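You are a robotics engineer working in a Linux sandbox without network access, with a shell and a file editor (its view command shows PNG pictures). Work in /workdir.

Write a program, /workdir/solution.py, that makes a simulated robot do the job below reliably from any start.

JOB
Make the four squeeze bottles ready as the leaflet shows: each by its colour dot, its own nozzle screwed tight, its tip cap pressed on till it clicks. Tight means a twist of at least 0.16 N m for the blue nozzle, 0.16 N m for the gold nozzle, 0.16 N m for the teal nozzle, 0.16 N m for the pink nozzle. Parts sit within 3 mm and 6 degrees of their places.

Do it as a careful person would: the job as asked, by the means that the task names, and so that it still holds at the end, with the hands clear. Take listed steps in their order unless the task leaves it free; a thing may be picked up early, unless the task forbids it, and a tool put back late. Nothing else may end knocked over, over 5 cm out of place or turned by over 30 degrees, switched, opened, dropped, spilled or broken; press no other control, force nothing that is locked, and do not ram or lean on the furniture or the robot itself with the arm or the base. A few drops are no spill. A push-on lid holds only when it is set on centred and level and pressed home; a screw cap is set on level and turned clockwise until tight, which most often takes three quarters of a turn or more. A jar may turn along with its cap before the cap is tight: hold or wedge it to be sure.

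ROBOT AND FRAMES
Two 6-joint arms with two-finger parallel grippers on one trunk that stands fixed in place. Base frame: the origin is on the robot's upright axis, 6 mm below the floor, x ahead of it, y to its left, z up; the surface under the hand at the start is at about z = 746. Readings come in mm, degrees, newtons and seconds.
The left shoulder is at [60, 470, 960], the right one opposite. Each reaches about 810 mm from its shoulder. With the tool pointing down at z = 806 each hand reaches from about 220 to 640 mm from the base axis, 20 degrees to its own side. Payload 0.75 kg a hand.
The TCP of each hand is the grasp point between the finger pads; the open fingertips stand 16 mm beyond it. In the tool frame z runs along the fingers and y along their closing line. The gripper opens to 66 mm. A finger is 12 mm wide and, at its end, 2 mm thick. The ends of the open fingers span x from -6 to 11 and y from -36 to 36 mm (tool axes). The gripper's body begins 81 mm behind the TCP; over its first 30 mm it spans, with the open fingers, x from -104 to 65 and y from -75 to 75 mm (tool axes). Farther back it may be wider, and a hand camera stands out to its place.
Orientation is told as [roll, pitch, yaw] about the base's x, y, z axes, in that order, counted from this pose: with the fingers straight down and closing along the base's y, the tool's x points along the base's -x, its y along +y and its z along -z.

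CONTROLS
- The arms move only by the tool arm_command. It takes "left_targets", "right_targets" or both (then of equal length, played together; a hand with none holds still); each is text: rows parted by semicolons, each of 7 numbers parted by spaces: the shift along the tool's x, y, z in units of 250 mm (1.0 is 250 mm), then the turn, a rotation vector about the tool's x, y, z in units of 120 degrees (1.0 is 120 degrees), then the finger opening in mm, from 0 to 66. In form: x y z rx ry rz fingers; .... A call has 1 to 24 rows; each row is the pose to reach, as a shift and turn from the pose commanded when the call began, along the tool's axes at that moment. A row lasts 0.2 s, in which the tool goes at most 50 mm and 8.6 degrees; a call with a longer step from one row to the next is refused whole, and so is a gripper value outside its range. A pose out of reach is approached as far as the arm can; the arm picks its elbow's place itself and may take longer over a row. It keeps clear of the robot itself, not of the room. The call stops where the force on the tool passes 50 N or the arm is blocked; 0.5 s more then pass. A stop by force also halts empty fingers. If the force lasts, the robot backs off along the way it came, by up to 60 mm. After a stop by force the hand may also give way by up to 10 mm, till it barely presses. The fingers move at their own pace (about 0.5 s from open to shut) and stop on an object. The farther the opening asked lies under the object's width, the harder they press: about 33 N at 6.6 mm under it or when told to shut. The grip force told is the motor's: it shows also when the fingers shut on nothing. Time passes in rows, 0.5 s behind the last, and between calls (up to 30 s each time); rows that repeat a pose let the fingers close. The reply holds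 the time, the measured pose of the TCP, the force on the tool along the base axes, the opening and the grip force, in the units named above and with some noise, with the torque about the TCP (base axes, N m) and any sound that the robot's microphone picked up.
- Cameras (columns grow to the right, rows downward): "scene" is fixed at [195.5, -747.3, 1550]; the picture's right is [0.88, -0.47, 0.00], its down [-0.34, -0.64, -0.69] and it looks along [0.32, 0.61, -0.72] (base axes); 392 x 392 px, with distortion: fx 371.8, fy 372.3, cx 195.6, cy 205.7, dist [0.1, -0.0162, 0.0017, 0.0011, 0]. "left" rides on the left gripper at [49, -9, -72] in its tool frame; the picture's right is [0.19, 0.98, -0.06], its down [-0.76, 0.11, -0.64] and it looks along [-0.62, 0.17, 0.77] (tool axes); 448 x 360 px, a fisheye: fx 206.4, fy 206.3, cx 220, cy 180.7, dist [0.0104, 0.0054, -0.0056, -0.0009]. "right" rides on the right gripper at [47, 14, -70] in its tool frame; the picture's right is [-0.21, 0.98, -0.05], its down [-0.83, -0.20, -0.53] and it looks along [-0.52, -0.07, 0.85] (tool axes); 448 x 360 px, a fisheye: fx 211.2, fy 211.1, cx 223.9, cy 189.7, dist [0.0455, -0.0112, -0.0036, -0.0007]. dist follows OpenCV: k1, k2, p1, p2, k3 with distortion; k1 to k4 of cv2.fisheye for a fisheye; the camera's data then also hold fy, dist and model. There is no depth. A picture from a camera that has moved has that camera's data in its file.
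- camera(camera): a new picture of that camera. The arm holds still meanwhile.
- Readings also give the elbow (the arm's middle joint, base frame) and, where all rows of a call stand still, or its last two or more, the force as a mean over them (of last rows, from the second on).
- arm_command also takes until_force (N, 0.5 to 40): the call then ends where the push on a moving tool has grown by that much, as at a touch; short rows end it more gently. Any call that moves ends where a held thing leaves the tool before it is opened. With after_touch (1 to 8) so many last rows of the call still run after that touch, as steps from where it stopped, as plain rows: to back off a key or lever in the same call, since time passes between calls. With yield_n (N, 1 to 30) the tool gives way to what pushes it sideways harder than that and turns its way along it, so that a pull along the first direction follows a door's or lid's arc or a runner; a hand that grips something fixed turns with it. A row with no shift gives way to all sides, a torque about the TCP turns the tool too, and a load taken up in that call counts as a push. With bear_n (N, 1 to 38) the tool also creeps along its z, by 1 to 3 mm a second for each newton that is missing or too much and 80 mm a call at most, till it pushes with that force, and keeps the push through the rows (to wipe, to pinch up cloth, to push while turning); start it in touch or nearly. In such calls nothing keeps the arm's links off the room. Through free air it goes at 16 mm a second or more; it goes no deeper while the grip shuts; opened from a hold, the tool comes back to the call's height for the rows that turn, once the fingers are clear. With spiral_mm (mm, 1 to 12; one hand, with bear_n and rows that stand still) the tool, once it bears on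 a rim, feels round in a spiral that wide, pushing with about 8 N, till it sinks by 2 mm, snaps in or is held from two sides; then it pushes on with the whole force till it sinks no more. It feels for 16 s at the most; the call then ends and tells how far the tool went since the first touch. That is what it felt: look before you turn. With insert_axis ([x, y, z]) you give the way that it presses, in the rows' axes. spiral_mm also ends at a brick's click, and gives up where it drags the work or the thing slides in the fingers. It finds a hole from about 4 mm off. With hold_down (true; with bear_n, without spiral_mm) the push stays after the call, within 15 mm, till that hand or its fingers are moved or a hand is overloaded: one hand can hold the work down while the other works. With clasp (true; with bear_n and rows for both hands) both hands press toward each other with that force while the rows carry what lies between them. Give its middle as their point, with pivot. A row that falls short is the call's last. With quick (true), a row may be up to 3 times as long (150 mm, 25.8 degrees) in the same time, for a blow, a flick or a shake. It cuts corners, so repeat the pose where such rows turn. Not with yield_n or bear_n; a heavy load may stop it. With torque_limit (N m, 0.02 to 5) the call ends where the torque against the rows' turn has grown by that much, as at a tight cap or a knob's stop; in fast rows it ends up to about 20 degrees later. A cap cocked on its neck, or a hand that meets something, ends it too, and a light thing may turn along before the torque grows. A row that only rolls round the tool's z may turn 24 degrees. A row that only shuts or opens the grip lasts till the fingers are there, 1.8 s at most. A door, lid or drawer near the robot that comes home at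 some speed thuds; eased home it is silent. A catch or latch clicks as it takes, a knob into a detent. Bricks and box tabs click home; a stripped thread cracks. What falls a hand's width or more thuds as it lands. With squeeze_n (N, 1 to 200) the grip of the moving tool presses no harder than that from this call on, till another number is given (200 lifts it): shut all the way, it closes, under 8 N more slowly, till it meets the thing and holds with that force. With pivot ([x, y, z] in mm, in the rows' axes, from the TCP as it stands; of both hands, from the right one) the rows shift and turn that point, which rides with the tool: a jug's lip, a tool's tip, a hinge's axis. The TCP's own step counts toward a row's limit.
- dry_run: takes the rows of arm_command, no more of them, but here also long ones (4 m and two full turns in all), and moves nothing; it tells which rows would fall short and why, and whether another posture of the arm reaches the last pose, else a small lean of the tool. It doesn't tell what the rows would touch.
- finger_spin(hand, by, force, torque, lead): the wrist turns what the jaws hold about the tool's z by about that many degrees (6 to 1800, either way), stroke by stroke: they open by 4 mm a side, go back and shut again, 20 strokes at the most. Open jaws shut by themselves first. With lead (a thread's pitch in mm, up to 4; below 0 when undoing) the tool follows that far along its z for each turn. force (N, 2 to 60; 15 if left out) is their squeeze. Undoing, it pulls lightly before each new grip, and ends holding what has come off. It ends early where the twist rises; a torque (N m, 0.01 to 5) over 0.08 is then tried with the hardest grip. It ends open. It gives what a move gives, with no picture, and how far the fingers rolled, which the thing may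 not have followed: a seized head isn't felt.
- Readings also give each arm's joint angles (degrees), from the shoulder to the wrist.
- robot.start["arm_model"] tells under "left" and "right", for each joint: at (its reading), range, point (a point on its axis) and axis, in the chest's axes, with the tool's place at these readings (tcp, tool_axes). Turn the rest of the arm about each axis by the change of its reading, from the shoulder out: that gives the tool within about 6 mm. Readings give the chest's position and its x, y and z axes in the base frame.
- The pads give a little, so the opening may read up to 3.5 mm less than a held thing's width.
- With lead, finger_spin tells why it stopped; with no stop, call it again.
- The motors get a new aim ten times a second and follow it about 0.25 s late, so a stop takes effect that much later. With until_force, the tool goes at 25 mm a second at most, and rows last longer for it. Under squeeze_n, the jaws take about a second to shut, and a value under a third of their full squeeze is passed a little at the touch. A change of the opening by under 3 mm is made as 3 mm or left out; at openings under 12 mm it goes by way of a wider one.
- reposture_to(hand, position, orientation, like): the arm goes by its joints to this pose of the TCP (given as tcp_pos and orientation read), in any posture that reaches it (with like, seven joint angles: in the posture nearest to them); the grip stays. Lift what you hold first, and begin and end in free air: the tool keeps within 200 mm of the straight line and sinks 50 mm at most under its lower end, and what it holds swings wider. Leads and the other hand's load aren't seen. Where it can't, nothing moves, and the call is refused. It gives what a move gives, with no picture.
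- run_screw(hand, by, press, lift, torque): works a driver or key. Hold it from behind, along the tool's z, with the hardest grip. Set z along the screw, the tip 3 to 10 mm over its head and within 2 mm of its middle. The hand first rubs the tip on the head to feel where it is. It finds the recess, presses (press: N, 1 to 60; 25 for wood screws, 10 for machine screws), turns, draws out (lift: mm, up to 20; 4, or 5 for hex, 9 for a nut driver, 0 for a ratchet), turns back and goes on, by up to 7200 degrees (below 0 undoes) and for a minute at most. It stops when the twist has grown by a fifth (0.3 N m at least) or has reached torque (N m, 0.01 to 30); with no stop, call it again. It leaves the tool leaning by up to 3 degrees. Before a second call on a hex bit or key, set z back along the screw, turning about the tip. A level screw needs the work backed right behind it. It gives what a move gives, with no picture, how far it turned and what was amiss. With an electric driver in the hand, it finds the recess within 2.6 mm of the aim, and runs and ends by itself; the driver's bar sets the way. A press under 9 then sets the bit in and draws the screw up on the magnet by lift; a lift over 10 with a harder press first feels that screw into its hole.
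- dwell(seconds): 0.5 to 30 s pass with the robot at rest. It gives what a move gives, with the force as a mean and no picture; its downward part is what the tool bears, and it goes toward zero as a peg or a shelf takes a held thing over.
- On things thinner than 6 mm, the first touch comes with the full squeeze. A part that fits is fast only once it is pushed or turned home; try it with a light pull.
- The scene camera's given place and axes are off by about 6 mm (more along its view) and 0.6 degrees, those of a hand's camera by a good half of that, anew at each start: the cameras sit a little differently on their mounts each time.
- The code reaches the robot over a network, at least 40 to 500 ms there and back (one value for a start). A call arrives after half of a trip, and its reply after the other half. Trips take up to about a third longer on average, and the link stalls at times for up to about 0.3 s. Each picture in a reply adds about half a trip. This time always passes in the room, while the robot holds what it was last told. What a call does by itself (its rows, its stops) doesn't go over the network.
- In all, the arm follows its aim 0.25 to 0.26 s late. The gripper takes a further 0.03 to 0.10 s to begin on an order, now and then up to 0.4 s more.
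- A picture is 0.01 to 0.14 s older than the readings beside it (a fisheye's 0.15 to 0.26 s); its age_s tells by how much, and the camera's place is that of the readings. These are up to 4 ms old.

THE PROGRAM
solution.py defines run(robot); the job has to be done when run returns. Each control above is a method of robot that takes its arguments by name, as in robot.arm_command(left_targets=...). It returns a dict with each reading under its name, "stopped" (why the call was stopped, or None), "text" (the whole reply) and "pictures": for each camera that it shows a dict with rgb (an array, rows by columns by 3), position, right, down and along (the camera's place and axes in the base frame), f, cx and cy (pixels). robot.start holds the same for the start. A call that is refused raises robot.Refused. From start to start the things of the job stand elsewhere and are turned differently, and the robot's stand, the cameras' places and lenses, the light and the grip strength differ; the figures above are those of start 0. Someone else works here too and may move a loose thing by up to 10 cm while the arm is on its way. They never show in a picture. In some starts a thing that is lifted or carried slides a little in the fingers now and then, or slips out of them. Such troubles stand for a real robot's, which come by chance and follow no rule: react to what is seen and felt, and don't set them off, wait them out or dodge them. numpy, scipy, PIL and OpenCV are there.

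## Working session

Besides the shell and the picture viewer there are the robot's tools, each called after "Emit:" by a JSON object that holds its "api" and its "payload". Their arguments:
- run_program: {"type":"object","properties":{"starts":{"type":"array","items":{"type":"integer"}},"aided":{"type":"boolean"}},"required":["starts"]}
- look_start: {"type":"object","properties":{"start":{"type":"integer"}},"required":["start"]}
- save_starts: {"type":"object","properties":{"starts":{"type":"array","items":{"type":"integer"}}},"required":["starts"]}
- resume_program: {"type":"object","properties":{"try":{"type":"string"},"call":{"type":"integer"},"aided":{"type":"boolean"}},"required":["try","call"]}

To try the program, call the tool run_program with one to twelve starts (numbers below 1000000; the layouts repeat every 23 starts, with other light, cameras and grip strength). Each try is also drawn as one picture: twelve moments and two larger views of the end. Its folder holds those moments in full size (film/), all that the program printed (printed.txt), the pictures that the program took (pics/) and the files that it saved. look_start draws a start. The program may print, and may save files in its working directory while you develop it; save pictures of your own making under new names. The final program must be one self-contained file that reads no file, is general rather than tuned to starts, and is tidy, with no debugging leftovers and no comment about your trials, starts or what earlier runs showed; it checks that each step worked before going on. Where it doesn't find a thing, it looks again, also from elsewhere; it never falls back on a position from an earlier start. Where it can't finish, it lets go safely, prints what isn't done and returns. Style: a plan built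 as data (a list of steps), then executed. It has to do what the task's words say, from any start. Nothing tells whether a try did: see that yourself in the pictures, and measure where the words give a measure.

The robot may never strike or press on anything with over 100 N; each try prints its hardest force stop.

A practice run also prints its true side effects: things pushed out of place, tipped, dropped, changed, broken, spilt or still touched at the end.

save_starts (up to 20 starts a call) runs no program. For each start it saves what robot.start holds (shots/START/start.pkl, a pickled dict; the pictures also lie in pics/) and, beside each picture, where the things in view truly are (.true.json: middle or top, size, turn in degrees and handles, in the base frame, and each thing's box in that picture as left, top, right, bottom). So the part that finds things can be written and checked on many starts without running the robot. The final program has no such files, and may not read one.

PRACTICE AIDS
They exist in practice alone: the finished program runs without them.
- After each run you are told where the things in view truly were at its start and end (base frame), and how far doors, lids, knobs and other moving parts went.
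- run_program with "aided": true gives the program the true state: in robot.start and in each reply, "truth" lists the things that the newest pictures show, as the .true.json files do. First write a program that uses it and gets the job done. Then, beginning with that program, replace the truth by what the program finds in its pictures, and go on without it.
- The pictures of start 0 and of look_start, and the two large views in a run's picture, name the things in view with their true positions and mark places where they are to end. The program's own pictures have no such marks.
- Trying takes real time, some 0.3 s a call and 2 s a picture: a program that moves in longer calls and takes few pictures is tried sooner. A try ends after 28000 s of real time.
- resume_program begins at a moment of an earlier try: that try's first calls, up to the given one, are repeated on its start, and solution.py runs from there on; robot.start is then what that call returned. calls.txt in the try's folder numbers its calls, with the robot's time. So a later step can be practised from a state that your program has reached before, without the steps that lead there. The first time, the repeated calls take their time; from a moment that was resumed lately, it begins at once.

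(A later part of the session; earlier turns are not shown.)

Emit:
{"api": "resume_program", "payload": {"try": "021_start5", "call": 373, "aided": true}}

```text
start 5: the program ran to its end; ended at 828 s after 94 calls; force stops 0; side effects: sq tip teal is still touched; picture: runs/027_start5/film.png
truly, at the start (base frame, mm): squeeze bottle holder middle [467.0, -100.0, 769.0], turned -93.0 degrees; blue squeeze bottle middle [509.0, 341.0, 807.0], turned -178.0 degrees; gold squeeze bottle middle [608.0, 135.0, 807.0], turned 152.0 degrees; teal squeeze bottle middle [407.0, 131.0, 797.0], turned -53.0 degrees; pink squeeze bottle middle [549.0, 200.0, 807.0], turned 22.0 degrees; blue nozzle middle [462.0, -557.0, 773.0], turned 78.0 degrees; gold nozzle middle [437.0, -435.0, 773.0], turned 49.0 degrees; teal nozzle middle [508.0, -457.0, 773.0], turned -179.0 degrees; pink nozzle middle [543.0, -369.0, 773.0], turned 131.0 degrees; blue tip cap middle [257.0, -300.0, 755.0], turned 39.0 degrees; gold tip cap middle [297.0, -454.0, 765.0], turned 66.0 degrees; teal tip cap middle [334.0, -327.0, 765.0], turned -98.0 degrees; pink tip cap middle [341.0, -457.0, 765.0], turned 34.0 degrees; nozzle board middle [428.0, -430.0, 754.0], turned -103.0 degrees; bottle board middle [576.0, 216.0, 754.0], turned -118.0 degrees
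truly, at the end (base frame, mm): squeeze bottle holder middle [468.0, -98.0, 769.0], turned -94.0 degrees; blue squeeze bottle middle [509.0, 341.0, 807.0], turned -178.0 degrees; gold squeeze bottle middle [608.0, 135.0, 807.0], turned 152.0 degrees; teal squeeze bottle middle [474.0, -132.0, 809.0], turned -4.0 degrees; pink squeeze bottle middle [549.0, 200.0, 807.0], turned 22.0 degrees; blue nozzle middle [465.0, -557.0, 773.0], turned -12.0 degrees; gold nozzle middle [434.0, -433.0, 773.0], turned 139.0 degrees; teal nozzle middle [474.0, -132.0, 866.0], turned -98.0 degrees; pink nozzle middle [545.0, -368.0, 773.0], turned 41.0 degrees; blue tip cap middle [257.0, -300.0, 755.0], turned 39.0 degrees; gold tip cap middle [296.0, -453.0, 765.0], turned 145.0 degrees; teal tip cap middle [473.0, -133.0, 904.0], turned 180.0 degrees; pink tip cap middle [341.0, -456.0, 765.0], turned 113.0 degrees; bottle rack leaflet middle [754.0, -173.0, 882.0], turned -104.0 degrees; nozzle board middle [428.0, -430.0, 754.0], turned -103.0 degrees; bottle board middle [576.0, 216.0, 754.0], turned -118.0 degrees
(0, 0) 0.1,0.2,3.3 1.0,0.4,-0.2 0.2,-0.1,-3.2 -0.2,-0.2,-4.0 
(1, 0) 0.6,-0.3,2.3 0.8,-0.3,-0.6 1.0,0.7,-4.5 1.0,0.1,-6.0 
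(-1, 0) -0.4,-0.1,2.1 -0.2,-0.0,-0.6 -1.1,-0.1,-3.7 -1.8,-0.4,-7.9 
(0, 1) 0.7,0.1,2.1 0.1,0.4,0.3 0.2,1.1,-3.2 -0.1,1.7,-5.5 
(0, -1) 0.0,-0.2,2.7 0.3,-1.0,-0.1 -0.3,-0.7,-2.9 0.1,-1.0,-5.1 
(2, 0) 2.2,-0.7,1.8 2.9,-0.4,0.1 3.3,-0.2,0.1 
(-2, 0) -1.5,0.8,3.0 -1.5,0.4,0.2 -0.6,0.3,-0.0 
(0, 2) -1.4,1.6,1.4 0.1,2.3,-0.9 0.2,1.5,-4.5 -0.0,1.4,-7.6 
(0, -2) -0.1,-2.5,1.7 0.2,-1.8,-0.0 1.1,-1.2,0.1 
(3, 0) 3.3,-0.2,1.6 4.2,-0.1,-0.1 5.6,0.2,-0.1 
(-3, 0) -2.5,-0.5,1.1 -2.0,0.2,0.2 -1.5,0.5,0.1 
(0, 3) 0.4,2.6,1.7 0.6,2.6,-0.9 0.5,3.0,-4.6 0.3,3.7,-6.2 
(0, -3) 0.4,-2.5,2.0 -0.5,-3.0,0.0 -0.1,-2.8,-0.0 
(4, 0) 3.9,0.0,2.8 3.9,-0.4,0.0 4.7,0.6,0.2 
(-4, 0) -3.7,1.0,2.5 -3.6,1.0,0.0 -3.2,1.0,-0.1 
(0, 4) -0.0,5.3,1.1 -0.5,3.2,-0.1 0.6,4.3,0.0 
(0, -4) 0.0,-3.6,1.8 0.4,-4.2,0.0 0.4,-3.2,-0.1 
inhand q0.69/19 [-0.22 -0.27  0.35  0.13 -1.74 -0.18]
n 467
```

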